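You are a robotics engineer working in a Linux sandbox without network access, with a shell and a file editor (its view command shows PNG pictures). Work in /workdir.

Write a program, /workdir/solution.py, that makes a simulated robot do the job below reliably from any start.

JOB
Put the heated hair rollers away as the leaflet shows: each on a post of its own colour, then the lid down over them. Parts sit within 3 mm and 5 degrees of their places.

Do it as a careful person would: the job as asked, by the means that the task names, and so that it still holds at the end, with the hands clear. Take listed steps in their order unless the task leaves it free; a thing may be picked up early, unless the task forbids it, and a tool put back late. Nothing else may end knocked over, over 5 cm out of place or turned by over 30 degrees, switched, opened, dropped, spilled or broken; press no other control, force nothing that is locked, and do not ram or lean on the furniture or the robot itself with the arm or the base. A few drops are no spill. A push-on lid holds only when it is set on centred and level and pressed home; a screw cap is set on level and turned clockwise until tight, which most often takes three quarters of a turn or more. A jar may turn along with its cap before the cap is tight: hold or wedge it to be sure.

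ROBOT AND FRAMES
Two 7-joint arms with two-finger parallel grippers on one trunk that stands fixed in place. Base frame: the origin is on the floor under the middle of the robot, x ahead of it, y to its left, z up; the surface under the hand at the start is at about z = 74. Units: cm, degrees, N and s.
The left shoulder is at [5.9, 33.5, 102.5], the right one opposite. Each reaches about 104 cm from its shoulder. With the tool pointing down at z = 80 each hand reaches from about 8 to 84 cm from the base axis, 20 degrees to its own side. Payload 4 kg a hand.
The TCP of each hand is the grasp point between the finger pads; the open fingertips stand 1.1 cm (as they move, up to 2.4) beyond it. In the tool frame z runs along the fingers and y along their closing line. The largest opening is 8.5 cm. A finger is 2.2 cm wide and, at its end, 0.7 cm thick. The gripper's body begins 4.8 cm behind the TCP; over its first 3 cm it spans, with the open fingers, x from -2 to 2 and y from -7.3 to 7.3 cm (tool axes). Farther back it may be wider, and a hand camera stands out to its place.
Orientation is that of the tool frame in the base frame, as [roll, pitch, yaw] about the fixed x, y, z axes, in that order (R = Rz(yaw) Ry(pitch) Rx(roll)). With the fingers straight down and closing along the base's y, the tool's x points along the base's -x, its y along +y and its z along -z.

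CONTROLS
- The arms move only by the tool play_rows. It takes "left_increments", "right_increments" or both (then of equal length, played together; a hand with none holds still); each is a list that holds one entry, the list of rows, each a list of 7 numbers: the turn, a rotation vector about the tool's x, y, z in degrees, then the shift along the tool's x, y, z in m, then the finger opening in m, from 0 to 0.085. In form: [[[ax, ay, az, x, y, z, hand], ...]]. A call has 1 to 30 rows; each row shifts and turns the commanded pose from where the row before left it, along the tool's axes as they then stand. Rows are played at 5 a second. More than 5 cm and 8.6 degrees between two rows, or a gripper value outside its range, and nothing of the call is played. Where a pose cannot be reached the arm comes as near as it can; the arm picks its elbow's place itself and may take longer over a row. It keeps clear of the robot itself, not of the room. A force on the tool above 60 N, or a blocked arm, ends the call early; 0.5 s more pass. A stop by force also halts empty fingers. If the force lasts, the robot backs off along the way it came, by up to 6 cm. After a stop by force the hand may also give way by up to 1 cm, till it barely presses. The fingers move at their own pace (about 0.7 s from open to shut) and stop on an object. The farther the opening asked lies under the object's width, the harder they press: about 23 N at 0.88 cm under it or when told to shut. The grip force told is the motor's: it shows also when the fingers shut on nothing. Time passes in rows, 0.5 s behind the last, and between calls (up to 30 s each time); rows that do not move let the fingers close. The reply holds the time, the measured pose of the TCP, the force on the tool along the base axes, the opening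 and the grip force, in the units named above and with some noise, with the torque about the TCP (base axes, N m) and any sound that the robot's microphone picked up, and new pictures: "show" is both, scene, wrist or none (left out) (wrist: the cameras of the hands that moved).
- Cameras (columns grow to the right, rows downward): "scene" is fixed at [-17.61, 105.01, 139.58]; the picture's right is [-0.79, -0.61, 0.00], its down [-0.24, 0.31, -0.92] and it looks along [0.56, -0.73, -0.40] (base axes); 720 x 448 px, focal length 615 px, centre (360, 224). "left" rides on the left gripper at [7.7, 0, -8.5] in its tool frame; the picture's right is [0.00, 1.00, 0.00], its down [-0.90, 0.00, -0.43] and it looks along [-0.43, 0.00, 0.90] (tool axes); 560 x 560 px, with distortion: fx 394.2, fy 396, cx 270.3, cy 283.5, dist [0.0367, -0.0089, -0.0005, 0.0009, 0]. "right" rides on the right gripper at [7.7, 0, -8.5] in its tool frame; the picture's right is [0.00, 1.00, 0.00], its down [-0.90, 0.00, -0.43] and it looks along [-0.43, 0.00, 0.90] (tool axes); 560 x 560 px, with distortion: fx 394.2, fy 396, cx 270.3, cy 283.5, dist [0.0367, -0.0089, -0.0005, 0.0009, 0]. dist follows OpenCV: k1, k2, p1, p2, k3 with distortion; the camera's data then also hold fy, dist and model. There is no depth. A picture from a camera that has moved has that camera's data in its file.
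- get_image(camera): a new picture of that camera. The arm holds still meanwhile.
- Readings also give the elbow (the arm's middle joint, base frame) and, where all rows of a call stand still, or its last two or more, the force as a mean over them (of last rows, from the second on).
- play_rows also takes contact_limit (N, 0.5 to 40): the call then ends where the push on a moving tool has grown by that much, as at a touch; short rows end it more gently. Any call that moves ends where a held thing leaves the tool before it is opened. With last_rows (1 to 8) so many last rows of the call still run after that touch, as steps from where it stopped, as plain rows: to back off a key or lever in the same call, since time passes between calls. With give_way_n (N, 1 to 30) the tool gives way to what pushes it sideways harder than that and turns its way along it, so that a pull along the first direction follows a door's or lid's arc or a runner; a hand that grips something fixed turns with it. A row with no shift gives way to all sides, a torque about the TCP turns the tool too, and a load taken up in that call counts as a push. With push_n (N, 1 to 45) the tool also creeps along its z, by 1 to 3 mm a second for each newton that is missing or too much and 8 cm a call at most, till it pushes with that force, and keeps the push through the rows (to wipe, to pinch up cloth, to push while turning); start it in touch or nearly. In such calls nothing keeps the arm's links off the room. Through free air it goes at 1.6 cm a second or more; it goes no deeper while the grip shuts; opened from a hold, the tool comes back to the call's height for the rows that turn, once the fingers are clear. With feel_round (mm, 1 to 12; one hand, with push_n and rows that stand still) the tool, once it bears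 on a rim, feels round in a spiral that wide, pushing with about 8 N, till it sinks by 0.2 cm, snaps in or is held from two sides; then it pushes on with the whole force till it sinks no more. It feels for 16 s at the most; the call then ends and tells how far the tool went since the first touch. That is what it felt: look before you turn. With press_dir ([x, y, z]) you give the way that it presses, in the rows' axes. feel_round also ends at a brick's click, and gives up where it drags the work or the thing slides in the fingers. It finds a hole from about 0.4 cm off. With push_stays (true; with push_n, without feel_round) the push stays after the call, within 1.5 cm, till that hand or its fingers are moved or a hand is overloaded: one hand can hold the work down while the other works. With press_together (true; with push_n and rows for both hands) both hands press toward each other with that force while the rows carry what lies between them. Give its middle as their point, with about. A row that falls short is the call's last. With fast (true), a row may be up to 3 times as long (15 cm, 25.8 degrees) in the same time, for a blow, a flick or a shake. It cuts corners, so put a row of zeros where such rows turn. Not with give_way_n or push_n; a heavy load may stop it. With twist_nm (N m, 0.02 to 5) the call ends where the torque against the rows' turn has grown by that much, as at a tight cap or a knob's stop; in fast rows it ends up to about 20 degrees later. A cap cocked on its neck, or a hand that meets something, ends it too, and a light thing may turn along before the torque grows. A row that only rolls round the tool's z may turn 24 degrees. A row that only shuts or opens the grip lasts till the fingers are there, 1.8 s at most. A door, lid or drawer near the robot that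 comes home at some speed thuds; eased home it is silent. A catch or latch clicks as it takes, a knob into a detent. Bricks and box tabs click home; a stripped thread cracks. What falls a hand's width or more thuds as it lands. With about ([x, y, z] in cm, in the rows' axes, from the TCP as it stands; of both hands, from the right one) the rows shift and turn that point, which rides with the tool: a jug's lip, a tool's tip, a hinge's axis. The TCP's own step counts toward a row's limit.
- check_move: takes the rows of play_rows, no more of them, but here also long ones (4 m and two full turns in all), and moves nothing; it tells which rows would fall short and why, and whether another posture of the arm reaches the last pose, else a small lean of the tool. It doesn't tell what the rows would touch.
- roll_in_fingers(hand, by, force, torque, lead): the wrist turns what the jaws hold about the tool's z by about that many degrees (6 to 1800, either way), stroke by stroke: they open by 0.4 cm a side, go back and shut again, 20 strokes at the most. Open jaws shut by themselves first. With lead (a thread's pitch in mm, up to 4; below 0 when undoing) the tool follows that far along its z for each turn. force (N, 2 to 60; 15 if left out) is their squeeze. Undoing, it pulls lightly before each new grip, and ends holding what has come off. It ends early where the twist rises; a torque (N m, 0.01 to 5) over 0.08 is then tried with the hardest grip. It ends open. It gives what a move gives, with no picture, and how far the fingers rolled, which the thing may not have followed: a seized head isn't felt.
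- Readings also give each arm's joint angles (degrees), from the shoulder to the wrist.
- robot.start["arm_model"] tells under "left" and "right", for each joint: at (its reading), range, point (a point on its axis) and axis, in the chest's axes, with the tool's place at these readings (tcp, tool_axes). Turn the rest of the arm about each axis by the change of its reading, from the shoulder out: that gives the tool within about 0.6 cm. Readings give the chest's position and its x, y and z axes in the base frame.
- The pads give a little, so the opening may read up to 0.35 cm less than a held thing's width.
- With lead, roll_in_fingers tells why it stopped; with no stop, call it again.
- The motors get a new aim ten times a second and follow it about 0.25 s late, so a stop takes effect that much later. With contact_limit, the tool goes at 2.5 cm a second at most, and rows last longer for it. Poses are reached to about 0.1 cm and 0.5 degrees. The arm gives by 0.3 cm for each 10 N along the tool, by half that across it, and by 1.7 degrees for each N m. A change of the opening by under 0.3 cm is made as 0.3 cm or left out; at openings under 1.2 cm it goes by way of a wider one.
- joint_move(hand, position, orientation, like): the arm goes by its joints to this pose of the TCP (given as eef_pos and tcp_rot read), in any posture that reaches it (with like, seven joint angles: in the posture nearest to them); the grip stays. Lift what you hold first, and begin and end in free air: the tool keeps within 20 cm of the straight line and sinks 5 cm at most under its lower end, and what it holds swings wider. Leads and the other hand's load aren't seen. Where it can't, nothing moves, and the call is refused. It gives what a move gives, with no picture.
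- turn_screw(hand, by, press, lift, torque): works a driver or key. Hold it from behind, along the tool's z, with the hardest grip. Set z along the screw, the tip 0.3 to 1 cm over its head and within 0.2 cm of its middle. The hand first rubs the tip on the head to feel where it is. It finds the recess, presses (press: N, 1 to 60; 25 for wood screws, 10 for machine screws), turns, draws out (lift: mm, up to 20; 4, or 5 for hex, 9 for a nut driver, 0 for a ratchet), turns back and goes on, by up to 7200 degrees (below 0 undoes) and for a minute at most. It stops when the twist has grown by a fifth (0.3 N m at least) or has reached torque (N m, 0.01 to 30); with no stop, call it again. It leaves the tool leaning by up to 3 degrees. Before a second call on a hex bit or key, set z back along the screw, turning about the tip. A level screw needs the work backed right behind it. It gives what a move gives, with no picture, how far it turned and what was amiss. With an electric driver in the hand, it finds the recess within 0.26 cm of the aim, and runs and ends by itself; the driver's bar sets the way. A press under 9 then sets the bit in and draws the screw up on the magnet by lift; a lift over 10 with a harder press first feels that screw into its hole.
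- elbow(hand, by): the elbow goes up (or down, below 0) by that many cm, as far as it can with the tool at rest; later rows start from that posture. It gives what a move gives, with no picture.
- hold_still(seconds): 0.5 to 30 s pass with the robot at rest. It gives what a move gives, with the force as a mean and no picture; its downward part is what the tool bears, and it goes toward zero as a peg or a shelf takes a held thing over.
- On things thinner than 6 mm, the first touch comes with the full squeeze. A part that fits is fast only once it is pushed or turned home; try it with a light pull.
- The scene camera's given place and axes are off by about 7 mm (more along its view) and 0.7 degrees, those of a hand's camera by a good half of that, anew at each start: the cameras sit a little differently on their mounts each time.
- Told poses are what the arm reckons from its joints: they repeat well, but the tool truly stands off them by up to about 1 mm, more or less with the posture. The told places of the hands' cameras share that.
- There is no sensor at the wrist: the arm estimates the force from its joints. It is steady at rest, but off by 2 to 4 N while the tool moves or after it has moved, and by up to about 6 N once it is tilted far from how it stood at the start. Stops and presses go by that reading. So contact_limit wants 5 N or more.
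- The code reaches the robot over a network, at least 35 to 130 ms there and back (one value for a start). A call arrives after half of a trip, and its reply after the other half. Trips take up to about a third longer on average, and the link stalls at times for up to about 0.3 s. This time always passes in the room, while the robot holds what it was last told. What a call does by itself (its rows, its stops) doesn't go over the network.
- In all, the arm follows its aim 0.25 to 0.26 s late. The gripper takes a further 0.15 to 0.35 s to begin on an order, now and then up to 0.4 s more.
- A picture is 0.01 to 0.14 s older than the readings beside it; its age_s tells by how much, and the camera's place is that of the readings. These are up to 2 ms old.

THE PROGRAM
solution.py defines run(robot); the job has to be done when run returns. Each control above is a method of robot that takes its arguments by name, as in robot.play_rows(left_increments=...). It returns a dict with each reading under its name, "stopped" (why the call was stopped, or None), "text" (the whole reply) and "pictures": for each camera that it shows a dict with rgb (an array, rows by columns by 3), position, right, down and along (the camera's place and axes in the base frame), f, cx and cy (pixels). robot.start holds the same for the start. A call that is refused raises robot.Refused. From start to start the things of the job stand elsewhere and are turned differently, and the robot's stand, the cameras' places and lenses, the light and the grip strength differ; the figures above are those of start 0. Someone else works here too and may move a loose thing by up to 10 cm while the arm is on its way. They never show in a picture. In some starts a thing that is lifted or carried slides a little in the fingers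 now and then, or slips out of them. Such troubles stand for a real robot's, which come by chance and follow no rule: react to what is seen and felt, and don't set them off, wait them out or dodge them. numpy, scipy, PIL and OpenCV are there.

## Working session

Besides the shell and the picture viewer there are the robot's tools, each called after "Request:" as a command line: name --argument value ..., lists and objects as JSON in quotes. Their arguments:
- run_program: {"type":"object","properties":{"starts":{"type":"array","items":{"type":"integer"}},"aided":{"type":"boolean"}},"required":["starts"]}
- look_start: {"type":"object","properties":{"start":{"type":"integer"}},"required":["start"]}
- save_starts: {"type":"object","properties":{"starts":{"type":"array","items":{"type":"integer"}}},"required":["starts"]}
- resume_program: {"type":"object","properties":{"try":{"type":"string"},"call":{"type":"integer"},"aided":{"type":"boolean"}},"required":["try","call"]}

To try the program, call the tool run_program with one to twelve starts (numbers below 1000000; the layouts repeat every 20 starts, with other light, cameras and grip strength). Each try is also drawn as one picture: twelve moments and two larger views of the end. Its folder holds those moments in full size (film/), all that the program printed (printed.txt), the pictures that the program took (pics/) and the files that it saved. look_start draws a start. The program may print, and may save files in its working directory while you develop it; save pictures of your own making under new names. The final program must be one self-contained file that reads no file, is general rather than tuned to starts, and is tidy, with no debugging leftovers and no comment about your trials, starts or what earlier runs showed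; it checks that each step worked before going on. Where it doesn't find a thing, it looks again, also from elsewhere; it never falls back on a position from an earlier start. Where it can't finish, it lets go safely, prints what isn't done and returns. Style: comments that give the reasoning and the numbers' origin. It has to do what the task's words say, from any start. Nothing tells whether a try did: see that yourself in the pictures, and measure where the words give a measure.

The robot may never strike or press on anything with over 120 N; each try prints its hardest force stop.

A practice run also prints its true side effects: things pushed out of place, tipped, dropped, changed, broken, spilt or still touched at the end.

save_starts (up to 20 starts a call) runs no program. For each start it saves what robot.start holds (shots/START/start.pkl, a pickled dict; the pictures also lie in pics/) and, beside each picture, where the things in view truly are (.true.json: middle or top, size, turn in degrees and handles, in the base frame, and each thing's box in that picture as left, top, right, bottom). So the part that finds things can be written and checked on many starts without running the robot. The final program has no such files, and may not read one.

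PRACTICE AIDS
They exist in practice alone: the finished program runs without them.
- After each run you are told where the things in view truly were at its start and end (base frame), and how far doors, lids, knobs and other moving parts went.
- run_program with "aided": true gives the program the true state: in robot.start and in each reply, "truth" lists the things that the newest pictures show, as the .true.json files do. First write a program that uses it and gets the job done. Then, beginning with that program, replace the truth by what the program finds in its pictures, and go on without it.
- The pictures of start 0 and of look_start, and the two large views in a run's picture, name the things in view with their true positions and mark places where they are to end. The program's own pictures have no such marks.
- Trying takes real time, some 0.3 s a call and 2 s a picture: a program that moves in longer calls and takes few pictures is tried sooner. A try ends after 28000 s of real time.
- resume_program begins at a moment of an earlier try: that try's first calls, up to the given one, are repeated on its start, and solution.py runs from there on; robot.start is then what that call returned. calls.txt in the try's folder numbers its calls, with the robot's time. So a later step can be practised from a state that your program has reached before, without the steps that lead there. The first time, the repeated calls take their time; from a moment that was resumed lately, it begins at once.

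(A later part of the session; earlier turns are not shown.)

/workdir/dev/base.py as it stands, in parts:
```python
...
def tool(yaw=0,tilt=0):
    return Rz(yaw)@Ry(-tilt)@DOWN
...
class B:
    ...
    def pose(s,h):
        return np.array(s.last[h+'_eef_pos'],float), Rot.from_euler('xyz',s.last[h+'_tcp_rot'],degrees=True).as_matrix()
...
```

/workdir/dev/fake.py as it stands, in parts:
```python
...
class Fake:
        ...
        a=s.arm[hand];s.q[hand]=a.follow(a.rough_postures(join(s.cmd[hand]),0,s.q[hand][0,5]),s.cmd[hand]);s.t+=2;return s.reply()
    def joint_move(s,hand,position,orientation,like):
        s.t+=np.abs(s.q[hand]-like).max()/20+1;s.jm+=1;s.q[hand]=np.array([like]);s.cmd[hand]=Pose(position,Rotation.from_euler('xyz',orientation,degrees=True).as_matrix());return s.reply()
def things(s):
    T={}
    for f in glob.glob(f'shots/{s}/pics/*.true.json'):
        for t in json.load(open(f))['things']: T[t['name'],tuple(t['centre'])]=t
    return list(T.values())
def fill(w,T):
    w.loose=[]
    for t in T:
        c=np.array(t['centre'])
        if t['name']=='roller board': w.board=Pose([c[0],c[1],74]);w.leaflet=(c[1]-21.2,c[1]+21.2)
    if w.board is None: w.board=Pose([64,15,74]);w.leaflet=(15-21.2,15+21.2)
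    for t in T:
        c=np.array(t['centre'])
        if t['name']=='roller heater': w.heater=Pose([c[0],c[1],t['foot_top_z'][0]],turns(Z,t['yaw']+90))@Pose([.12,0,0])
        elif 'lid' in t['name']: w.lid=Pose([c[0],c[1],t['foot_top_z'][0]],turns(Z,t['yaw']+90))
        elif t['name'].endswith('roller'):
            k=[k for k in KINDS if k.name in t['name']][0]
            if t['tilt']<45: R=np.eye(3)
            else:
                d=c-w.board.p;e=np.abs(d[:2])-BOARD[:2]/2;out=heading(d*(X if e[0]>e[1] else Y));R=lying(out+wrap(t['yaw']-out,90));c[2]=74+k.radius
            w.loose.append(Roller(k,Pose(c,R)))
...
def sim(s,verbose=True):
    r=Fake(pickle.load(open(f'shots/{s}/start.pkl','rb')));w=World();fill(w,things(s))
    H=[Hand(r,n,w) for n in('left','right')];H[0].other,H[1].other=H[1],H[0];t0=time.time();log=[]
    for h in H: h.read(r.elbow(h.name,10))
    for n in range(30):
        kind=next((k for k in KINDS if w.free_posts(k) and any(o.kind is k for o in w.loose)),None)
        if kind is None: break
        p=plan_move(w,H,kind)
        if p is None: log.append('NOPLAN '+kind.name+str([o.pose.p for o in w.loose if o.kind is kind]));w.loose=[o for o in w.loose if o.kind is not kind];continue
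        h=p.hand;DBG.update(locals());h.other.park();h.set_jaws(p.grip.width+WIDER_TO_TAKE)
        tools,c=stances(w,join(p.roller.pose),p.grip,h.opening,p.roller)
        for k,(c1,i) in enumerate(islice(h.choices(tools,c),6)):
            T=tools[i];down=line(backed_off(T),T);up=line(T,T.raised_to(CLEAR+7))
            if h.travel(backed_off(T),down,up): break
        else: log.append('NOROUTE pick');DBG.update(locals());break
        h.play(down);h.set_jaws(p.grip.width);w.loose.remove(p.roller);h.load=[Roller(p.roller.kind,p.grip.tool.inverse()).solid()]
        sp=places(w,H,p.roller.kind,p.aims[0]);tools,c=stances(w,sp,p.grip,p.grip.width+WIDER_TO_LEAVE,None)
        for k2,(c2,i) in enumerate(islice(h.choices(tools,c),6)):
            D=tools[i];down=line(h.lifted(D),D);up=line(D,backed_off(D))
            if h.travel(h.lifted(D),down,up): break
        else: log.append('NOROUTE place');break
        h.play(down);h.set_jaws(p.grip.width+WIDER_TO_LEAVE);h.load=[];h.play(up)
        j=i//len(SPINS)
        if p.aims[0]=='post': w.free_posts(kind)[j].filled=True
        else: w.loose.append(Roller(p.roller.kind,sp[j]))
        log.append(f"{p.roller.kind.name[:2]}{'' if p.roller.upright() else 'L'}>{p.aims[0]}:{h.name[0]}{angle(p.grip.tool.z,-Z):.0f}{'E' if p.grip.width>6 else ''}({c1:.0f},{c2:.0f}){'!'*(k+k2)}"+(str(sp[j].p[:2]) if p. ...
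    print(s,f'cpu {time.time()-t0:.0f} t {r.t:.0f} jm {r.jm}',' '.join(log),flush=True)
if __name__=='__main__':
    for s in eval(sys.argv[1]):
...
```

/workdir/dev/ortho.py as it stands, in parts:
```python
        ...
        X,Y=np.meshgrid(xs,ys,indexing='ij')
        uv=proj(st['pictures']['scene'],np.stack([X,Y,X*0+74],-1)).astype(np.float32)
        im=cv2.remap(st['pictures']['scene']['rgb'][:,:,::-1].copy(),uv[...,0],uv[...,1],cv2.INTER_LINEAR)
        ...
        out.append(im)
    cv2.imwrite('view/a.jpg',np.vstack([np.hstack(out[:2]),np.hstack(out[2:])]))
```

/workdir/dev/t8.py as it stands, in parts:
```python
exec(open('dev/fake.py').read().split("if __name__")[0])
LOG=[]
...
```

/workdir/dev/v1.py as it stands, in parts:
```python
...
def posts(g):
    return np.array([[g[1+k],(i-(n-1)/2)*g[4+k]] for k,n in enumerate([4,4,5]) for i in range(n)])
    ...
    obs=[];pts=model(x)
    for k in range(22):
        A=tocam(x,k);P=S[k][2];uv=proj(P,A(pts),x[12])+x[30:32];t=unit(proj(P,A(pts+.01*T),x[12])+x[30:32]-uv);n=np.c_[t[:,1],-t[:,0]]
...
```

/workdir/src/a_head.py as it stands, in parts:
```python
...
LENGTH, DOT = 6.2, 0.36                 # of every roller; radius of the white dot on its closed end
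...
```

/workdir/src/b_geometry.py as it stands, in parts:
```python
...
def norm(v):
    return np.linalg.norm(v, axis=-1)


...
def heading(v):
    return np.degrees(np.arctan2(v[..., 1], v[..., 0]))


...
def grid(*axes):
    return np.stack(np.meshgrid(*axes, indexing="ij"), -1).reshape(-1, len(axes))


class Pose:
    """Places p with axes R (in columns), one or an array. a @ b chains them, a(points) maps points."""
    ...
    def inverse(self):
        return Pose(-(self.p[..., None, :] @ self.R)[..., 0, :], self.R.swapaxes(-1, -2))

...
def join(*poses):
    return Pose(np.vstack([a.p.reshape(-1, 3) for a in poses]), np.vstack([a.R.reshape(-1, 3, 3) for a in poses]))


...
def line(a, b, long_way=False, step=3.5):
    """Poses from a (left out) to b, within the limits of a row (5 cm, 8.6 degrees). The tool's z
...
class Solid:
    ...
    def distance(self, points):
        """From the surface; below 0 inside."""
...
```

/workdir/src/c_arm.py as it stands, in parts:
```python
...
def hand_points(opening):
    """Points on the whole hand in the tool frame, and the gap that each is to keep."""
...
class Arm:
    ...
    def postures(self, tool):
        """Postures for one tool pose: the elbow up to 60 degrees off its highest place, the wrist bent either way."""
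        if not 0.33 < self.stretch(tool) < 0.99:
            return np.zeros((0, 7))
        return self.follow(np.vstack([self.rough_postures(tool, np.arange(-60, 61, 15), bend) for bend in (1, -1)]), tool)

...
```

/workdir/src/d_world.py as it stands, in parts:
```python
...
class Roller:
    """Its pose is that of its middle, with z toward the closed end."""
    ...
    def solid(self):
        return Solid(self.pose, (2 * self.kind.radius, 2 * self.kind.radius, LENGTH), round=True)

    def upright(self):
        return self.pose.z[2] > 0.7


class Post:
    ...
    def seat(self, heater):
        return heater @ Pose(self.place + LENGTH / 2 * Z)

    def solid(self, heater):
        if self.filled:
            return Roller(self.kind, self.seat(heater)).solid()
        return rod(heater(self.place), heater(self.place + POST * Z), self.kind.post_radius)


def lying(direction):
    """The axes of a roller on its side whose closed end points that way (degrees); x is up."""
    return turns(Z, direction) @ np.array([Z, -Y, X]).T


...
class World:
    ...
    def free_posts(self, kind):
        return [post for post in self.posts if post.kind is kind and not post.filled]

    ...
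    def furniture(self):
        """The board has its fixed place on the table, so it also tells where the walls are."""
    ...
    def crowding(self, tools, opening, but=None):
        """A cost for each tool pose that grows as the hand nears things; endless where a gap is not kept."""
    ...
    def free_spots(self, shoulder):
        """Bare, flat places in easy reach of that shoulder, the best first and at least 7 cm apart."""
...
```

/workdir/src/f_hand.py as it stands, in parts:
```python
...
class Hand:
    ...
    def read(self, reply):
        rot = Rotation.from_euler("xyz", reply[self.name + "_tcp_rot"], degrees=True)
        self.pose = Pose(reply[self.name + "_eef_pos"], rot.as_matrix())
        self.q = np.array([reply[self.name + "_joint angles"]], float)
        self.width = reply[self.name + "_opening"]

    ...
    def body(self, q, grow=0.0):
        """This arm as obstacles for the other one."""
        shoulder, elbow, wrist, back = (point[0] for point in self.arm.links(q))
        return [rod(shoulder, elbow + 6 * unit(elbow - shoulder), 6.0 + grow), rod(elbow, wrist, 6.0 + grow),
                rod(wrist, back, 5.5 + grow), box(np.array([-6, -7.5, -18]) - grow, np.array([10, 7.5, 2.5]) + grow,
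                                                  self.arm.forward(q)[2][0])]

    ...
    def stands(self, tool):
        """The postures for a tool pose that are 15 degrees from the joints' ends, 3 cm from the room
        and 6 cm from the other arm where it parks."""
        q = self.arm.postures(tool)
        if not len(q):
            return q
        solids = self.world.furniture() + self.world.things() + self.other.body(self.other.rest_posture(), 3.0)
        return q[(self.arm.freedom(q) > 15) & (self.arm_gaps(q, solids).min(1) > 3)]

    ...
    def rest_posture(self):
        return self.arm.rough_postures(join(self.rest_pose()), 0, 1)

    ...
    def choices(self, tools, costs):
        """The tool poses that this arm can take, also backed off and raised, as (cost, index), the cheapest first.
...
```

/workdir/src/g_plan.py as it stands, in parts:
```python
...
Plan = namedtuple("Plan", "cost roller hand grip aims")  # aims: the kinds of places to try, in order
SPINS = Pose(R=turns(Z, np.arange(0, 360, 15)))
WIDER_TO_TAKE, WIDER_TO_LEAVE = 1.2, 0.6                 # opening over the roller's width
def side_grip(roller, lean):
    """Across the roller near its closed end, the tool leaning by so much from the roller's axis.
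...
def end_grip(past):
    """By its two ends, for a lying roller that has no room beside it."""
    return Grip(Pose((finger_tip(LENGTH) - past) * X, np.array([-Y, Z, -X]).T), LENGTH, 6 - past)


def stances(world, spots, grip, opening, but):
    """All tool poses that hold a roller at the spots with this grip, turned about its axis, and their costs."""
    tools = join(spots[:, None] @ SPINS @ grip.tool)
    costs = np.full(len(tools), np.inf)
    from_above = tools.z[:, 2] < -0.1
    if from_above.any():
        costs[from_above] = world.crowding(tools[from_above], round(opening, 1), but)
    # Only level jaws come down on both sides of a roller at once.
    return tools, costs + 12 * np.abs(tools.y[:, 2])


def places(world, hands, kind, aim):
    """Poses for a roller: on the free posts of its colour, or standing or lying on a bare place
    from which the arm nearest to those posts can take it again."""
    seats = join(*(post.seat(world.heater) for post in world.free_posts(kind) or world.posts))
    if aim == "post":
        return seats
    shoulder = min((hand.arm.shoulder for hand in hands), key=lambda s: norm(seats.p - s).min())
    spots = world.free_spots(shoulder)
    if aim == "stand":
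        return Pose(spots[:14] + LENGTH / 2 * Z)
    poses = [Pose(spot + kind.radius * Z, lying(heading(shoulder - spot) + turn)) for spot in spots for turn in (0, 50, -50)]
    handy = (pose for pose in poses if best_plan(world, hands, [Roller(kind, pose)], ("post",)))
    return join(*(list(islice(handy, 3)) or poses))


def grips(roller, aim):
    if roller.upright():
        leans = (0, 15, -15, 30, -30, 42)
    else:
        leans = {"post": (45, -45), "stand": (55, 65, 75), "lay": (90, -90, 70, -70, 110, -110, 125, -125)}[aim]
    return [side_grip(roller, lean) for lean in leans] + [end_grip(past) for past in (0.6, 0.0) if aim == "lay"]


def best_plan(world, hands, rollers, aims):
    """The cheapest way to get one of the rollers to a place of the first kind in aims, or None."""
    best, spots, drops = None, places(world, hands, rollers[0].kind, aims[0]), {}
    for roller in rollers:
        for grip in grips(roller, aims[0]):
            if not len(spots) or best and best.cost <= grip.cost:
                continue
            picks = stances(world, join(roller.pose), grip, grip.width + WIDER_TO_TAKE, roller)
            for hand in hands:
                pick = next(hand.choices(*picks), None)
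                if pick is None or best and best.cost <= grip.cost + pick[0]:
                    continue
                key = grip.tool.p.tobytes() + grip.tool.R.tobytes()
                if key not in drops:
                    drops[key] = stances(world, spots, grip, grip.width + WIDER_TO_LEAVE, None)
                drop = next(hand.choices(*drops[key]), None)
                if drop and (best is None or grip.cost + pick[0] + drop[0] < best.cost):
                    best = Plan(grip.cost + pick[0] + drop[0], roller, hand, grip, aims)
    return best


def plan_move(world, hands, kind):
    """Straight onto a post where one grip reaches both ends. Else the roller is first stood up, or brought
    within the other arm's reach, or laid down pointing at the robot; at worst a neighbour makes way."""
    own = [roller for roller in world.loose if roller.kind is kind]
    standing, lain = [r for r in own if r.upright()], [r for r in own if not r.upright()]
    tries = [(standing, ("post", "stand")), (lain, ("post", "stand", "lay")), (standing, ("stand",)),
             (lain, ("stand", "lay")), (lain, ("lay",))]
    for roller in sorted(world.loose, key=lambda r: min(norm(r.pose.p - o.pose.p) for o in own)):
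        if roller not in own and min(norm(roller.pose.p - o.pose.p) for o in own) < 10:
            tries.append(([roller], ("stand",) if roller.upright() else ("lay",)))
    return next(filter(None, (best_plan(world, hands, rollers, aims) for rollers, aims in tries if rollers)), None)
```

```bash
cd /workdir; python - <<'E'
p='src/f_hand.py';s=open(p).read()
s=s.replace('''        q = self.arm.postures(tool)
        if not len(q):
            return q
        solids = self.world.furniture() + self.world.things() + self.other.body(self.other.rest_posture(), 3.0)
        return''','''        q, parked = self.arm.postures(tool), self.other.body(self.other.rest_posture(), 3.0)
        if not len(q) or min(solid.distance(tool(hand_points(8.5)[0])).min() for solid in parked) < 3:
            return q[:0]
        solids = self.world.furniture() + self.world.things() + parked
        return''')
open(p,'w').write(s)
p='src/g_plan.py';s=open(p).read()
old=s[s.index("    poses = [Pose(spot + kind.radius"):s.index("def best_plan")]
new='''    poses = [Pose(spot + kind.radius * Z, lying(heading(shoulder - spot) + turn))
             for spot in spots[:8] for turn in ((0, 50, -50) if aim == "lay" else (90, -90, 180))]
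    if aim == "lay":
        poses = list(islice((pose for pose in poses if best_plan(world, hands, [Roller(kind, pose)], ("post",))), 3))
    return join(Pose(np.zeros((0, 3))), *poses)


def grips(roller, aim):
    if roller.upright():
        return [side_grip(roller, lean) for lean in (0, 15, -15, 30, -30, 42)]
    if aim in ("post", "stand"):
        return [side_grip(roller, lean) for lean in ((45, -45) if aim == "post" else (55, 65, 72))]
    return ([side_grip(roller, sign * lean) for lean in (90, 70, 110, 125, 140) for sign in (1, -1)]
            + [end_grip(past) for past in (0.6, 0.0)])


'''
s=s.replace(old,new)
s=s.replace('''    tries = [(standing, ("post", "stand")), (lain, ("post", "stand", "lay")), (standing, ("stand",)),
             (lain, ("stand", "lay")), (lain, ("lay",))]
''','''    tries = [(standing, ("post", "stand")), (lain, ("post", "stand", "lay", "shift")), (standing, ("stand",)),
             (lain, ("stand", "lay", "shift")), (lain, ("lay", "shift")), (lain, ("shift",))]
''').replace('''else ("lay",)))''','''else ("lay", "shift")))''')
open(p,'w').write(s)
p='dev/fake.py';s=open(p).read()
s=s.replace("(15-21.2,15+21.2)","(15-23,15+19.3)")
open(p,'w').write(s)
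E
export OMP_NUM_THREADS=1; (python dev/fake.py "range(0,10)" > view/f0.txt 2>&1 &); python dev/fake.py "range(10,20)" > view/f1.txt 2>&1; sleep 25; cat view/f0.txt view/f1.txt | sed -E 's/ [a-z]{2}>post:[lr][0-9]+\([0-9]+,[0-9]+\)( |$)/ . /g; s/ [a-z]{2}>post:[lr][0-9]+\([0-9]+,[0-9]+\)( |$)/ . /g'
```

```text
0 cpu 13 t 272 jm 16 . . . . . . . piL>lay:r90(2,3)[ 42.  -18.5] piL>post:r45(4,4) . . . . teL>lay:r90(3,4)[ 42. -14.] teL>post:r45(4,4)
1 cpu 16 t 321 jm 21 . . puL>lay:r90(0,3)[ 39. -15.] puL>post:r45(3,9) puL>shift:r110(2,2)[39.  0.] puL>stand:r72(17,7)[37.5 13.5] . . . . . . . . . . 
2 cpu 15 t 289 jm 17 . . . puL>stand:r65(1,5)[42.  36.5] . . . . . . . . teL>lay:r90(3,4)[ 42. -19.] teL>post:r45(5,3) teL>lay:r125(6,5)[ 42. -19.] teL>post:r45(6,5)
3 cpu 7 t 85 jm 5 . . . puL>shift:r90(3,1)[42.  0.] NOROUTE place
4 cpu 10 t 199 jm 8 . . . . . . . . . . . . . 
5 cpu 14 t 330 jm 16 . . . . . . piL>lay:r90(2,3)[40.5  2. ] piL>post:l45(8,3) piL>lay:r90(2,3)[40.5  2. ] piL>post:l45(8,5) . . . . teL>stand:l65(3,3)[40.5 45.5] . 
6 cpu 17 t 334 jm 22 . . . . . . piL>stand:r72(5,8)[42.  36.5] . piL>lay:r90E(1,1)[42. -4.] piL>post:l45(10,6) . . . . teL>lay:r90(2,4)[52.5 -2.5] teL>post:r45(6,5)
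7 cpu 20 t 345 jm 24 . . . puL>lay:l90E(6,1)[42. 29.] puL>post:r45(4,10) . . piL>lay:r90(4,4)[ 37.5 -23.5] piL>post:r45(5,2) te>stand:r30(2,1)[ 52.5 -13. ] piL>lay:r90E(3,2)[ 37.5 -23.5] piL>post:r45(12,4) . . . . . 
8 cpu 13 t 295 jm 17 . . . . . . . piL>lay:r90(1,4)[37.5 -6. ] piL>post:l45(8,4) . . . . teL>lay:r125(4,5)[ 42.  -16.5] teL>post:r45(5,4)
9 cpu 12 t 249 jm 12 . . . . . . . piL>lay:r90(1,5)[ 54. -10.] piL>post:l45(13,4) . . . . teL>stand:l65(3,4)[40.5 44. ] . 
10 cpu 13 t 273 jm 13 . . . . . . piL>lay:r90(2,3)[ 42. -18.] piL>post:r45(6,3) piL>lay:r90E(3,1)[40.5  3. ] piL>post:r45(12,5) . . . . teL>stand:l65(3,3)[42. 39.] . 
11 cpu 17 t 308 jm 16 . . . puL>shift:r90(0,1)[36.  9.] puL>stand:l72(5,6)[43.5 55.5] . . . . piL>stand:r72(5,8)[42. 39.] . . . . . teL>stand:r55(3,2)[60.  -4.5] . 
12 cpu 10 t 192 jm 5 . . . . . . . . . . . . . 
13 cpu 55 t 329 jm 6 . . puL>stand:r65(5,6)[42. 35.] . puL>shift:r90(0,0)[37.5  6.5] puL>shift:r90(0,0)[37.5  6.5] puL>shift:r90(0,0)[37.5  6.5] puL>shift:r90(0,0)[37.5  6.5] puL>shift:r90(0,0)[37.5  6.5] puL>shift:r90(0,0)[37.5  6.5] puL>shift:r90(0,0)[37.5  6.5] puL>shift:r90(0,0)[37.5  6.5] puL>shift:r90(0,0)[37.5  6.5] puL>shift:r90(0,0)[37.5  6.5] puL>shift:r90(0,0)[37.5  6.5] puL>shift:r90(0,0)[37.5  6.5] puL>shift:r90(0,0)[37.5  6.5] puL>shift:r90(0,0)[37.5  6.5] puL>shift:r90(0,0)[37.5  6.5] puL>shift:r90(0,0)[37.5  6.5] puL>shift:r90(0,0)[37.5  6.5] puL>shift:r90(0,0)[37.5  6.5] puL>shift:r90(0,0)[37.5  6.5] puL>shift:r90(0,0)[37.5  6.5] puL>shift:r90(0,0)[37.5  6.5] puL>shift:r90(0,0)[37.5  6.5] puL>shift:r90(0,0)[37.5  6.5] puL>shift:r90(0,0)[37.5  6.5] puL>shift:r90(0,0)[37.5  6.5] puL>shift:r90(0,0)[37.5  6.5]
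14 cpu 55 t 334 jm 11 . . . puL>shift:r90(1,1)[36.  -5.5] puL>shift:r90(1,1)[36.  -5.5] puL>shift:r90(1,1)[36.  -5.5] puL>shift:r90(1,1)[36.  -5.5] puL>shift:r90(1,1)[36.  -5.5] puL>shift:r90(1,1)[36.  -5.5] puL>shift:r90(1,1)[36.  -5.5] puL>shift:r90(1,1)[36.  -5.5] puL>shift:r90(1,1)[36.  -5.5] puL>shift:r90(1,1)[36.  -5.5] puL>shift:r90(1,1)[36.  -5.5] puL>shift:r90(1,1)[36.  -5.5] puL>shift:r90(1,1)[36.  -5.5] puL>shift:r90(1,1)[36.  -5.5] puL>shift:r90(1,1)[36.  -5.5] puL>shift:r90(1,1)[36.  -5.5] puL>shift:r90(1,1)[36.  -5.5] puL>shift:r90(1,1)[36.  -5.5] puL>shift:r90(1,1)[36.  -5.5] puL>shift:r90(1,1)[36.  -5.5] puL>shift:r90(1,1)[36.  -5.5] puL>shift:r90(1,1)[36.  -5.5] puL>shift:r90(1,1)[36.  -5.5] puL>shift:r90(1,1)[36.  -5.5] puL>shift:r90(1,1)[36.  -5.5] puL>shift:r90(1,1)[36.  -5.5] puL>shift:r90(1,1)[36.  -5.5]
15 cpu 11 t 246 jm 12 . . . . . . . piL>stand:r72(4,8)[42.  34.5] . . . . . teL>lay:r110(5,6)[40.5  0. ] teL>post:r45(11,5)
16 cpu 61 t 317 jm 5 . . . puL>shift:r90(0,1)[39. -5.] puL>shift:r90(1,1)[39. -5.] puL>shift:r90(1,1)[39. -5.] puL>shift:r90(1,1)[39. -5.] puL>shift:r90(1,1)[39. -5.] puL>shift:r90(1,1)[39. -5.] puL>shift:r90(1,1)[39. -5.] puL>shift:r90(1,1)[39. -5.] puL>shift:r90(1,1)[39. -5.] puL>shift:r90(1,1)[39. -5.] puL>shift:r90(1,1)[39. -5.] puL>shift:r90(1,1)[39. -5.] puL>shift:r90(1,1)[39. -5.] puL>shift:r90(1,1)[39. -5.] puL>shift:r90(1,1)[39. -5.] puL>shift:r90(1,1)[39. -5.] puL>shift:r90(1,1)[39. -5.] puL>shift:r90(1,1)[39. -5.] puL>shift:r90(1,1)[39. -5.] puL>shift:r90(1,1)[39. -5.] puL>shift:r90(1,1)[39. -5.] puL>shift:r90(1,1)[39. -5.] puL>shift:r90(1,1)[39. -5.] puL>shift:r90(1,1)[39. -5.] puL>shift:r90(1,1)[39. -5.] puL>shift:r90(1,1)[39. -5.] puL>shift:r90(1,1)[39. -5.]
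17 cpu 10 t 227 jm 13 . . . . . . . . . . . . . 
18 cpu 12 t 201 jm 6 . . . . . . . . . . . . . 
19 cpu 15 t 363 jm 20 . . puL>stand:l65(2,3)[51.  50.5] . puL>lay:r90E(1,1)[40.5 10. ] puL>post:l45(6,10) . . . piL>lay:r90(2,2)[36.  -3.5] piL>post:l45(5,5) . . . teL>stand:r72(4,8)[42. 34.] . teL>lay:r90(2,4)[ 42. -14.] teL>post:r45(4,4)
```

```bash
cd /workdir; python - <<'E'
p='src/g_plan.py';s=open(p).read()
old=s[s.index("def stances("):]
new='''def stances(world, spots, grip, opening, but=None, surcharge=0.0):
    """All tool poses that hold a roller at the spots with this grip, turned about its axis, and their costs."""
    tools = spots[:, None] @ SPINS @ grip.tool
    # Only level jaws come down on both sides of a roller at once.
    costs = (np.reshape(surcharge, (-1, 1)) + 12 * np.abs(tools.y[..., 2])).ravel()
    tools = join(tools)
    from_above = (tools.z[:, 2] < -0.1) & (np.abs(tools.y[:, 2]) < 0.6)
    costs[~from_above] = np.inf
    if from_above.any():
        costs[from_above] += world.crowding(tools[from_above], round(opening, 1), but)
    return tools, costs


def pick_stances(world, roller, grip):
    return stances(world, join(roller.pose), grip, grip.width + WIDER_TO_TAKE, roller)


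def drop_stances(world, spots, surcharge, grip):
    return stances(world, spots, grip, grip.width + WIDER_TO_LEAVE, None, surcharge)


def places(world, hands, kind, aim):
    """Poses for a roller, with a surcharge for each: on the free posts of its colour, or standing or lying on a bare
    place near the arm that is nearest to those posts. Lying, it should point so that a hand can stand it up."""
    seats = join(*(post.seat(world.heater) for post in world.free_posts(kind) or world.posts))
    if aim == "post":
        return seats, 0.0
    shoulder = min((hand.arm.shoulder for hand in hands), key=lambda s: norm(seats.p - s).min())
    spots = world.free_spots(shoulder)
    if aim == "stand":
        return Pose(spots[:14] + LENGTH / 2 * Z), 0.0
    spots = spots[:7, None]
    poses = join(Pose(spots + kind.radius * Z, lying(heading(shoulder - spots) + [0, 45, -45, 90, -90, 180])))
    surcharge = []
    for i in range(len(poses)):
        roller = Roller(kind, poses[i])
        picks = pick_stances(world, roller, side_grip(roller, 50))
        surcharge.append(min(next(hand.choices(*picks), [30])[0] for hand in hands))
    return poses, surcharge


def grips(roller, aim):
    if roller.upright():
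        return [side_grip(roller, lean) for lean in (0, 15, -15, 30, -30, 42)]
    if aim != "lay":
        return [side_grip(roller, lean) for lean in ((45, -45) if aim == "post" else (55, 65, 72))]
    return ([side_grip(roller, sign * lean) for lean in (90, 70, 110, 125, 140) for sign in (1, -1)]
            + [end_grip(past) for past in (0.6, 0.0)])


def best_plan(world, hands, rollers, aims):
    """The cheapest way to get one of the rollers to a place of the first kind in aims, or None."""
    best, (spots, surcharge), drops = None, places(world, hands, rollers[0].kind, aims[0]), {}
    for roller in rollers:
        for grip in grips(roller, aims[0]):
            if not len(spots) or best and best.cost <= grip.cost:
                continue
            picks = pick_stances(world, roller, grip)
            for hand in hands:
                pick = next(hand.choices(*picks), None)
                if pick is None or best and best.cost <= grip.cost + pick[0]:
                    continue
                key = grip.tool.p.tobytes() + grip.tool.R.tobytes()
                if key not in drops:
                    drops[key] = drop_stances(world, spots, surcharge, grip)
                drop = next(hand.choices(*drops[key]), None)
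                if drop and (best is None or grip.cost + pick[0] + drop[0] < best.cost):
                    best = Plan(grip.cost + pick[0] + drop[0], roller, hand, grip, aims)
    return best


def plan_move(world, hands, kind):
    """Straight onto a post where one grip reaches both ends. Else the roller is first stood up, or brought
    within the other arm's reach, or laid down pointing at the robot; at worst a neighbour makes way."""
    own = [roller for roller in world.loose if roller.kind is kind]
    standing, lain = [r for r in own if r.upright()], [r for r in own if not r.upright()]
    tries = [(standing, ("post", "stand")), (lain, ("post", "stand", "lay")), (standing, ("stand",)),
             (lain, ("stand", "lay")), (lain, ("lay",))]
    for roller in sorted(world.loose, key=lambda r: min(norm(r.pose.p - o.pose.p) for o in own)):
        if roller not in own and min(norm(roller.pose.p - o.pose.p) for o in own) < 10:
            tries.append(([roller], ("stand",) if roller.upright() else ("lay",)))
    return next(filter(None, (best_plan(world, hands, rollers, aims) for rollers, aims in tries if rollers)), None)
'''
s=s.replace(old,new)
open(p,'w').write(s)
p='dev/fake.py';s=open(p).read()
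s=s.replace("stances(w,join(p.roller.pose),p.grip,h.opening,p.roller)","pick_stances(w,p.roller,p.grip)").replace("sp=places(w,H,p.roller.kind,p.aims[0]);tools,c=stances(w,sp,p.grip,p.grip.width+WIDER_TO_LEAVE,None)","sp,su=places(w,H,p.roller.kind,p.aims[0]);tools,c=drop_stances(w,sp,su,p.grip)").replace("range(30):","range(22):")
open(p,'w').write(s)
E
cat > dev/fk.sh <<'E'
export OMP_NUM_THREADS=1; python dev/fake.py "range(0,10)" > view/f0.txt 2>&1 & python dev/fake.py "range(10,20)" > view/f1.txt 2>&1; wait; cat view/f0.txt view/f1.txt | sed -E 's/ [a-z]{2}>post:[lr][0-9]+\([0-9]+,[0-9]+\)( |$)/ . /g; s/ [a-z]{2}>post:[lr][0-9]+\([0-9]+,[0-9]+\)( |$)/ . /g'
E
bash dev/fk.sh
```

```text
0 cpu 18 t 301 jm 18 . . . . . . . piL>lay:r90(2,7)[ 40.5 -11. ] piL>stand:r55(3,3)[ 42.  -18.5] . . . . . teL>lay:r90(3,8)[40.5 10. ] teL>stand:l55(3,2)[46.5 50.5] . 
1 cpu 19 t 334 jm 20 . . puL>lay:r90(0,5)[37.5 13.5] puL>stand:l65(2,4)[39.  49.5] . puL>lay:r90(1,5)[37.5 13.5] puL>stand:l65(2,4)[39.  49.5] . . . . . . . . . . 
2 cpu 16 t 294 jm 14 . . . puL>stand:r65(1,5)[42.  36.5] . . . . . . . . teL>lay:r90(3,8)[40.5 12.5] teL>stand:l65(3,3)[51.  45.5] . teL>lay:r110(7,9)[ 42. -19.] teL>post:r45(6,5)
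3 cpu 16 t 263 jm 14 . . . puL>lay:r90(3,6)[42. 15.] puL>stand:l65(2,3)[42.  52.5] . . . . NOPLAN pink[array([ 88.6, -14.1,  75.5])] . . . . . 
4 cpu 9 t 199 jm 8 . . . . . . . . . . . . . 
5 cpu 19 t 352 jm 20 . . . . . . piL>lay:r90(2,7)[40.5  9.5] piL>stand:l65(3,4)[40.5 45.5] . piL>lay:r90(1,7)[40.5  9.5] piL>stand:l65(3,4)[40.5 45.5] . . . . . teL>stand:l65(3,3)[40.5 45.5] . 
6 cpu 23 t 392 jm 35 . . . . . . piL>stand:r72(5,8)[42.  36.5] . piL>lay:r90E(1,6)[ 42.  -11.5] piL>stand:r55(4,3)[ 43.5 -20.5] . . . . . teL>lay:r90(2,7)[42. -4.] teL>stand:r55(3,1)[52.5 -2.5] . 
7 cpu 20 t 316 jm 18 . . . puL>lay:r90(5,7)[ 37.5 -23.5] puL>post:r45(5,11) . . piL>lay:r90(2,8)[ 37.5 -23.5] piL>post:r45(5,2) te>stand:r30(2,1)[ 52.5 -13. ] piL>lay:r90E(3,8)[ 37.5 -23.5] piL>post:r45(4,4) . . . . . 
8 cpu 19 t 341 jm 22 . . . . . . . piL>lay:r90(2,11)[ 42. -15.] piL>stand:r55(4,2)[58.5 -6. ] . . . . . teL>lay:r125(4,9)[42. -9.] teL>stand:r55(5,1)[60.  -4.5] . 
9 cpu 16 t 304 jm 17 . . . . . . . piL>lay:r90(1,7)[42.  12.5] piL>stand:l65(3,4)[40.5 44. ] . . . . . teL>stand:l65(3,4)[40.5 44. ] . 
10 cpu 18 t 309 jm 10 . . . . . . piL>lay:r90(2,7)[40.5 10.5] piL>stand:l65(3,3)[46.5 40.5] . piL>lay:r90E(1,5)[40.5 10.5] piL>stand:l65(3,3)[46.5 40.5] . . . . . teL>stand:l65(3,3)[42. 39.] . 
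11 cpu 16 t 316 jm 17 . . . puL>lay:r90(0,5)[36.  9.] puL>stand:l65(2,3)[43.5 55.5] . . . . piL>stand:r72(5,8)[42. 39.] . . . . . teL>stand:r55(3,2)[60.  -4.5] . 
12 cpu 10 t 192 jm 5 . . . . . . . . . . . . . 
13 cpu 24 t 327 jm 17 . . puL>stand:r65(5,6)[42. 35.] . puL>lay:r90(0,7)[40.5 20. ] puL>stand:l65(2,3)[40.5 57.5] . . . . piL>lay:r90(1,8)[40.5 20. ] piL>stand:l65(3,3)[40.5 57.5] . . . . . . 
14 cpu 16 t 298 jm 22 . . . puL>lay:r90(1,6)[ 42.  -17.5] puL>stand:r65(2,5)[42.  36.5] . . . . . . . . . . 
15 cpu 12 t 246 jm 11 . . . . . . . piL>stand:r72(4,8)[42.  34.5] . . . . . teL>lay:r110(5,10)[ 42. -24.] teL>post:l45(6,5)
16 cpu 19 t 365 jm 22 . . . puL>lay:r90(0,5)[36.   8.5] puL>stand:l65(2,3)[51.  50.5] . . . . piL>lay:r110(4,8)[ 42. -14.] piL>post:r45(5,4) . . . . teL>lay:r90(3,8)[40.5 10. ] teL>stand:l65(3,3)[51.  50.5] . 
17 cpu 10 t 227 jm 13 . . . . . . . . . . . . . 
18 cpu 12 t 201 jm 6 . . . . . . . . . . . . . 
19 cpu 23 t 375 jm 19 . . puL>stand:l65(2,3)[51.  50.5] . puL>lay:r90(6,6)[40.5 10. ] puL>stand:l65(2,3)[51.  50.5] . . . . piL>lay:r90(2,7)[40.5 10. ] piL>stand:l55(3,2)[51.  50.5] . . . . teL>stand:r72(5,5)[42. 34.] . teL>lay:r90(2,8)[ 42. -14.] teL>post:r45(4,4)
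```

```bash
cd /workdir; python - <<'E'
p='src/g_plan.py';s=open(p).read()
old=s[s.index("    surcharge = []\n"):s.index("def grips(")]
new='''    grip = side_grip(Roller(kind, poses[0]), 45)
    detour = [0 if next(hand.choices(*drop_stances(world, seats, 0.0, grip)), None) else 8 for hand in hands]
    picks = (pick_stances(world, Roller(kind, poses[i]), grip) for i in range(len(poses)))
    return poses, [min(next(hand.choices(*pick), [30])[0] + extra for hand, extra in zip(hands, detour)) for pick in picks]


'''
s=s.replace(old,new)
open(p,'w').write(s)
E
cat dev/ortho.py; cat > dev/t9.py <<'E'
exec(open('dev/fake.py').read().split("if __name__")[0])
st=pickle.load(open('shots/3/start.pkl','rb'));P=st['pictures']['scene']
c=Pose(P['position'],np.array([P[k] for k in('right','down','along')]).T).inverse()
def im(pts,sh):
    q=c(pts);uv=(q[:,:2]/q[:,2:]*P['f']+[P['cx'],P['cy']]).astype(np.float32).reshape(sh+(2,));return cv2.remap(P['rgb'],uv,None,cv2.INTER_CUBIC)[...,::-1]
xs=np.arange(110,15,-.125);ys=np.arange(80,-50,-.125)
a=im(grid(xs,ys,[74.]),(len(xs),len(ys))).copy()
for y in range(-40,80,10): u=int((80-y)*8);cv2.line(a,(u,0),(u,900),(0,255,255));cv2.putText(a,str(y),(u+2,12),0,.4,(0,255,255))
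for x in range(20,110,10): u=int((110-x)*8);cv2.line(a,(0,u),(1200,u),(0,255,255));cv2.putText(a,str(x),(2,u-2),0,.4,(0,255,255))
cv2.imwrite('view/a.jpg',a)
E
python dev/t9.py
```

```text
import pickle,numpy as np,cv2,json
def proj(p,X):
    d=X-p['position'];x=d@p['right'];y=d@p['down'];z=d@p['along']
    x=x/z;y=y/z
    if 'dist' in p:
        k1,k2,p1,p2,k3=p['dist'];r2=x*x+y*y;f=1+k1*r2+k2*r2*r2+k3*r2**3
        x,y=x*f+2*p1*x*y+p2*(r2+2*x*x),y*f+p1*(r2+2*y*y)+2*p2*x*y
    return np.stack([p['cx']+p['f']*x,p['cy']+p.get('fy',p['f'])*y],-1)
if __name__=='__main__':
    out=[]
    for s in [4,14,15,8]:
        st=pickle.load(open(f'shots/{s}/start.pkl','rb'))
        by=[t for t in json.load(open(f'shots/{s}/pics/000_scene.true.json'))['things'] if t['name']=='roller board'][0]['centre'][1]
        xs=np.arange(120,0,-.2);ys=np.arange(by+80,by-80,-.2)
        X,Y=np.meshgrid(xs,ys,indexing='ij')
        uv=proj(st['pictures']['scene'],np.stack([X,Y,X*0+74],-1)).astype(np.float32)
        im=cv2.remap(st['pictures']['scene']['rgb'][:,:,::-1].copy(),uv[...,0],uv[...,1],cv2.INTER_LINEAR)
        for x in range(0,120,10): cv2.line(im,(0,(120-x)*5),(12,(120-x)*5),(0,255,255));cv2.putText(im,str(x),(14,(120-x)*5),0,.4,(0,255,255))
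        for y in range(-80,80,10): cv2.line(im,((80-y)*5,0),((80-y)*5,600),(0,160,160));cv2.putText(im,str(y),((80-y)*5,12),0,.4,(0,255,255))
        out.append(im)
    cv2.imwrite('view/a.jpg',np.vstack([np.hstack(out[:2]),np.hstack(out[2:])]))
```

View /workdir/view/a.jpg

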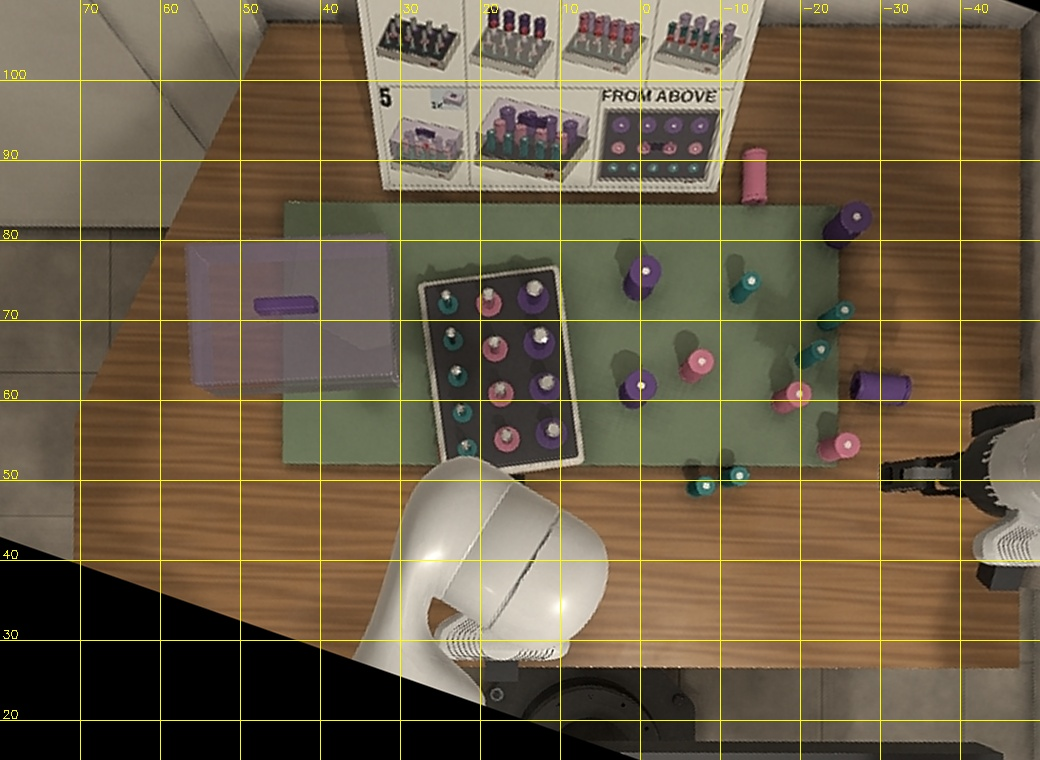

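```bash
cd /workdir; sed -i 's/w.board=Pose(\[64,15,74\]);w.leaflet=(15-23,15+19.3)/w.board=Pose([68,10,74]);w.leaflet=(-10,32.3)/' dev/fake.py; bash dev/fk.sh
```

```text
0 cpu 32 t 319 jm 14 . . . . . . . piL>lay:r90(2,32)[ 40.5 -11. ] piL>stand:r72(4,8)[36.   2.5] . . . . . teL>lay:r90(3,33)[40.5 17.5] teL>lay:r90(3,33)[40.5 17.5] teL>lay:r90(3,33)[40.5 17.5] teL>lay:r90(3,33)[40.5 17.5] teL>lay:r90(3,33)[40.5 17.5] teL>lay:r90(3,33)[40.5 17.5] teL>lay:r90(3,33)[40.5 17.5] teL>lay:r90(3,33)[40.5 17.5]
1 cpu 21 t 334 jm 20 . . puL>lay:r90(0,31)[37.5 13.5] puL>stand:l65(2,4)[39.  49.5] . puL>lay:r90(1,31)[37.5 13.5] puL>stand:l65(2,4)[39.  49.5] . . . . . . . . . . 
2 cpu 15 t 302 jm 13 . . . puL>stand:r65(1,5)[42.  36.5] . . . . . . . . teL>lay:r90(3,33)[ 42. -19.] teL>post:r45(6,2) teL>lay:r125(6,33)[40.5 -2.5] teL>stand:l72(9,5)[51.  45.5] . 
3 cpu 68 t 238 jm 4 . . . puL>lay:r90(3,31)[40.  -3.5] puL>lay:r90(0,30)[40.  -3.5] puL>lay:r90(0,30)[40.  -3.5] puL>lay:r90(0,30)[40.  -3.5] puL>lay:r90(0,30)[40.  -3.5] puL>lay:r90(0,30)[40.  -3.5] puL>lay:r90(0,30)[40.  -3.5] puL>lay:r90(0,30)[40.  -3.5] puL>lay:r90(0,30)[40.  -3.5] puL>lay:r90(0,30)[40.  -3.5] puL>lay:r90(0,30)[40.  -3.5] puL>lay:r90(0,30)[40.  -3.5] puL>lay:r90(0,30)[40.  -3.5] puL>lay:r90(0,30)[40.  -3.5] puL>lay:r90(0,30)[40.  -3.5] puL>lay:r90(0,30)[40.  -3.5] puL>lay:r90(0,30)[40.  -3.5] puL>lay:r90(0,30)[40.  -3.5] puL>lay:r90(0,30)[40.  -3.5]
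4 cpu 10 t 199 jm 8 . . . . . . . . . . . . . 
5 cpu 18 t 331 jm 12 . . . . . . piL>lay:r90(2,32)[36. -4.] piL>stand:l72(9,6)[40.5 45.5] . piL>lay:r90(1,32)[36. -4.] piL>stand:l72(9,6)[40.5 45.5] . . . . . teL>stand:l65(3,3)[40.5 45.5] . 
6 cpu 20 t 314 jm 20 . . . . . . piL>stand:r72(5,8)[42.  36.5] . piL>lay:r90E(1,30)[ 42.  -11.5] piL>stand:r72(3,8)[42.  36.5] . . . . . teL>lay:r90(2,12)[52.5 -2.5] teL>post:r45(6,6)
7 cpu 20 t 318 jm 14 . . . puL>lay:r90(5,31)[36.  8.] puL>stand:l72(8,6)[43.5 45.5] . . . piL>lay:r90(2,32)[36.  8.] piL>stand:l72(10,6)[43.5 45.5] . te>stand:r15(0,0)[ 52.5 -13. ] piL>lay:r90E(3,31)[36.  8.] piL>post:l45(9,5) . . . . . 
8 cpu 35 t 340 jm 17 . . . . . . . piL>lay:r90(1,32)[37.5 -6. ] piL>stand:r72(6,8)[42. 39.] . . . . . teL>lay:r125(4,34)[52.5 -7.5] teL>lay:r110(3,33)[52.5 -7.5] teL>lay:r110(3,33)[52.5 -7.5] teL>lay:r110(3,33)[52.5 -7.5] teL>lay:r110(3,33)[52.5 -7.5] teL>lay:r110(3,33)[52.5 -7.5] teL>lay:r110(3,33)[52.5 -7.5] teL>lay:r110(3,33)[52.5 -7.5]
9 cpu 13 t 254 jm 13 . . . . . . . piL>lay:r90(1,18)[ 54. -10.] piL>post:l45(12,4) . . . . teL>stand:l65(3,4)[40.5 44. ] . 
10 cpu 51 t 243 jm 3 . . . . . . piL>lay:r90(2,32)[40.5 10.5] piL>lay:r90(1,32)[42. 18.] piL>lay:r90(1,32)[42. 18.] piL>lay:r90(1,32)[42. 18.] piL>lay:r90(1,32)[42. 18.] piL>lay:r90(1,32)[42. 18.] piL>lay:r90(1,32)[42. 18.] piL>lay:r90(1,32)[42. 18.] piL>lay:r90(1,32)[42. 18.] piL>lay:r90(1,32)[42. 18.] piL>lay:r90(1,32)[42. 18.] piL>lay:r90(1,32)[42. 18.] piL>lay:r90(1,32)[42. 18.] piL>lay:r90(1,32)[42. 18.] piL>lay:r90(1,32)[42. 18.] piL>lay:r90(1,32)[42. 18.]
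11 cpu 16 t 308 jm 16 . . . puL>lay:r90(0,31)[36.  9.] puL>stand:l72(5,6)[43.5 55.5] . . . . piL>stand:r72(5,8)[42. 39.] . . . . . teL>stand:r55(3,2)[60.  -4.5] . 
12 cpu 10 t 192 jm 5 . . . . . . . . . . . . . 
13 cpu 20 t 330 jm 19 . . puL>stand:r65(5,6)[42. 35.] . puL>lay:r90E(1,22)[52.5 33.5] puL>post:l45(14,12) . . . piL>lay:r90E(2,30)[52.5 33.5] piL>stand:l55(12,3)[40.5 57.5] . . . . . . 
14 cpu 55 t 258 jm 10 . . . puL>lay:r90(1,31)[36.  -5.5] puL>lay:r90(1,31)[36.  -5.5] puL>lay:r90(1,31)[36.  -5.5] puL>lay:r90(1,31)[36.  -5.5] puL>lay:r90(1,31)[36.  -5.5] puL>lay:r90(1,31)[36.  -5.5] puL>lay:r90(1,31)[36.  -5.5] puL>lay:r90(1,31)[36.  -5.5] puL>lay:r90(1,31)[36.  -5.5] puL>lay:r90(1,31)[36.  -5.5] puL>lay:r90(1,31)[36.  -5.5] puL>lay:r90(1,31)[36.  -5.5] puL>lay:r90(1,31)[36.  -5.5] puL>lay:r90(1,31)[36.  -5.5] puL>lay:r90(1,31)[36.  -5.5] puL>lay:r90(1,31)[36.  -5.5] puL>lay:r90(1,31)[36.  -5.5] puL>lay:r90(1,31)[36.  -5.5] puL>lay:r90(1,31)[36.  -5.5]
15 cpu 11 t 246 jm 12 . . . . . . . piL>stand:r72(4,8)[42.  34.5] . . . . . teL>lay:r110(5,13)[ 52.5 -22.5] teL>post:r45(5,5)
16 cpu 74 t 244 jm 5 . . . puL>lay:r90(0,31)[39. -5.] puL>lay:r90(1,31)[39. -5.] puL>lay:r90(1,31)[39. -5.] puL>lay:r90(1,31)[39. -5.] puL>lay:r90(1,31)[39. -5.] puL>lay:r90(1,31)[39. -5.] puL>lay:r90(1,31)[39. -5.] puL>lay:r90(1,31)[39. -5.] puL>lay:r90(1,31)[39. -5.] puL>lay:r90(1,31)[39. -5.] puL>lay:r90(1,31)[39. -5.] puL>lay:r90(1,31)[39. -5.] puL>lay:r90(1,31)[39. -5.] puL>lay:r90(1,31)[39. -5.] puL>lay:r90(1,31)[39. -5.] puL>lay:r90(1,31)[39. -5.] puL>lay:r90(1,31)[39. -5.] puL>lay:r90(1,31)[39. -5.] puL>lay:r90(1,31)[39. -5.]
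17 cpu 10 t 227 jm 13 . . . . . . . . . . . . . 
18 cpu 12 t 201 jm 6 . . . . . . . . . . . . . 
19 cpu 53 t 248 jm 5 . . puL>stand:l65(2,3)[51.  50.5] . puL>lay:r90E(1,31)[40.5 10. ] puL>lay:r90(1,31)[40.5 17.5] puL>lay:r90(1,31)[40.5 17.5] puL>lay:r90(1,31)[40.5 17.5] puL>lay:r90(1,31)[40.5 17.5] puL>lay:r90(1,31)[40.5 17.5] puL>lay:r90(1,31)[40.5 17.5] puL>lay:r90(1,31)[40.5 17.5] puL>lay:r90(1,31)[40.5 17.5] puL>lay:r90(1,31)[40.5 17.5] puL>lay:r90(1,31)[40.5 17.5] puL>lay:r90(1,31)[40.5 17.5] puL>lay:r90(1,31)[40.5 17.5] puL>lay:r90(1,31)[40.5 17.5] puL>lay:r90(1,31)[40.5 17.5] puL>lay:r90(1,31)[40.5 17.5] puL>lay:r90(1,31)[40.5 17.5] puL>lay:r90(1,31)[40.5 17.5]
```

```bash
cd /workdir; python - <<'E'
p='src/g_plan.py';s=open(p).read()
old=s[s.index("    spots = spots[:7, None]\n"):s.index("def grips(")]
new='''    spots = spots[:7, None]
    poses = join(Pose(spots + kind.radius * Z, lying(heading(shoulder - spots) + [0, 40, -40, 90, -90])))
    surcharge = np.full(len(poses), 40.0)
    for sequel, extra in (("post", 0), ("stand", 8)):
        targets = places(world, hands, kind, sequel)
        for grip in grips(Roller(kind, poses[0]), sequel)[:2]:
            drops = drop_stances(world, *targets, grip)
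            able = [(hand, cost) for hand in hands for cost, _ in islice(hand.choices(*drops), 1)]
            for i in range(len(poses) * bool(able)):
                picks = pick_stances(world, Roller(kind, poses[i]), grip)
                surcharge[i] = min([surcharge[i]] + [extra + drop + pick for hand, drop in able
                                                     for pick, _ in islice(hand.choices(*picks), 1)])
    return poses, surcharge


'''
s=s.replace(old,new)
open(p,'w').write(s)
E
bash dev/fk.sh
```

```text
0 cpu 25 t 272 jm 16 . . . . . . . piL>lay:r90(2,11)[ 42.  -18.5] piL>post:r45(4,4) . . . . teL>lay:r90(3,13)[ 42. -14.] teL>post:r45(4,4)
1 cpu 34 t 334 jm 20 . . puL>lay:r90(0,14)[37.5 13.5] puL>stand:l65(2,4)[39.  49.5] . puL>lay:r90(1,14)[37.5 13.5] puL>stand:l65(2,4)[39.  49.5] . . . . . . . . . . 
2 cpu 26 t 289 jm 17 . . . puL>stand:r65(1,5)[42.  36.5] . . . . . . . . teL>lay:r90(3,12)[ 42. -19.] teL>post:r45(5,3) teL>lay:r125(6,14)[ 36.  -23.5] teL>post:r45(6,5)
3 cpu 29 t 306 jm 17 . . . puL>lay:r90(3,14)[43. 10.] puL>stand:l65(1,3)[46.  47.5] . . . . piL>lay:r125(8,21)[ 44.5 -20. ] piL>stand:r55(8,2)[64.  4.] . . . . . . 
4 cpu 10 t 199 jm 8 . . . . . . . . . . . . . 
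5 cpu 29 t 335 jm 18 . . . . . . piL>lay:r90(2,10)[36. -4.] piL>post:l45(5,4) piL>lay:r90(1,13)[36. -4.] piL>post:l45(5,6) . . . . teL>stand:l65(3,3)[ 36.  -23.5] . 
6 cpu 28 t 326 jm 22 . . . . . . piL>stand:r72(5,8)[42.  36.5] . piL>lay:r90E(1,14)[42.   3.5] piL>post:l45(8,6) . . . . teL>lay:r90(2,15)[52.5 -2.5] teL>post:r45(6,6)
7 cpu 35 t 315 jm 18 . . . puL>lay:r90(5,15)[ 37.5 -23.5] puL>post:r45(4,11) . . piL>lay:r90(2,11)[ 37.5 -23.5] piL>post:r45(5,2) te>stand:r30(2,1)[ 52.5 -13. ] piL>lay:r90E(3,11)[ 37.5 -23.5] piL>post:r45(4,4) . . . . . 
8 cpu 24 t 296 jm 18 . . . . . . . piL>lay:r90(1,13)[37.5 -6. ] piL>post:l45(5,3) . . . . teL>lay:r125(4,14)[ 42.  -16.5] teL>post:r45(5,4)
9 cpu 19 t 304 jm 17 . . . . . . . piL>lay:r90(1,16)[42.  12.5] piL>stand:l65(3,4)[40.5 44. ] . . . . . teL>stand:l65(3,4)[40.5 44. ] . 
10 cpu 29 t 321 jm 18 . . . . . . piL>lay:r90(2,10)[ 37.5 -24. ] piL>post:r45(5,3) piL>lay:r90E(3,12)[42. 18.] piL>post:l45(6,4) . . . . teL>stand:l55(4,2)[39. 24.] . 
11 cpu 22 t 316 jm 17 . . . puL>lay:r90(0,14)[36.  9.] puL>stand:l65(2,3)[43.5 55.5] . . . . piL>stand:r72(5,8)[42. 39.] . . . . . teL>stand:r55(3,2)[60.  -4.5] . 
12 cpu 11 t 192 jm 5 . . . . . . . . . . . . . 
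13 cpu 34 t 327 jm 17 . . puL>stand:r65(5,6)[42. 35.] . puL>lay:r90(0,14)[40.5 20. ] puL>stand:l65(2,3)[40.5 57.5] . . . . piL>lay:r90(1,16)[40.5 20. ] piL>stand:l65(3,3)[40.5 57.5] . . . . . . 
14 cpu 23 t 290 jm 23 . . . puL>lay:r90(1,15)[36. 11.] puL>stand:l65(3,3)[51.  60.5] . . . . . . . . . . 
15 cpu 18 t 247 jm 12 . . . . . . . piL>stand:r72(4,8)[42.  34.5] . . . . . teL>lay:r110(5,14)[ 42.  -31.5] teL>post:r45(6,5)
16 cpu 32 t 363 jm 24 . . . puL>lay:r90(0,13)[36.   8.5] puL>stand:l65(2,3)[51.  50.5] . . . . piL>lay:r110(4,12)[ 42. -14.] piL>post:r45(5,4) . . . . teL>lay:r90(3,11)[40.5 17.5] teL>post:l45(6,1)
17 cpu 9 t 227 jm 13 . . . . . . . . . . . . . 
18 cpu 12 t 201 jm 6 . . . . . . . . . . . . . 
19 cpu 36 t 360 jm 19 . . puL>stand:l65(2,3)[51.  50.5] . puL>lay:r90(6,14)[36.  -3.5] puL>stand:l65(2,3)[51.  50.5] . . . . piL>lay:r90(2,12)[36.  -3.5] piL>post:l45(5,5) . . . teL>stand:r72(4,8)[42. 34.] . teL>lay:r90(2,13)[ 42. -14.] teL>post:r45(4,4)
```

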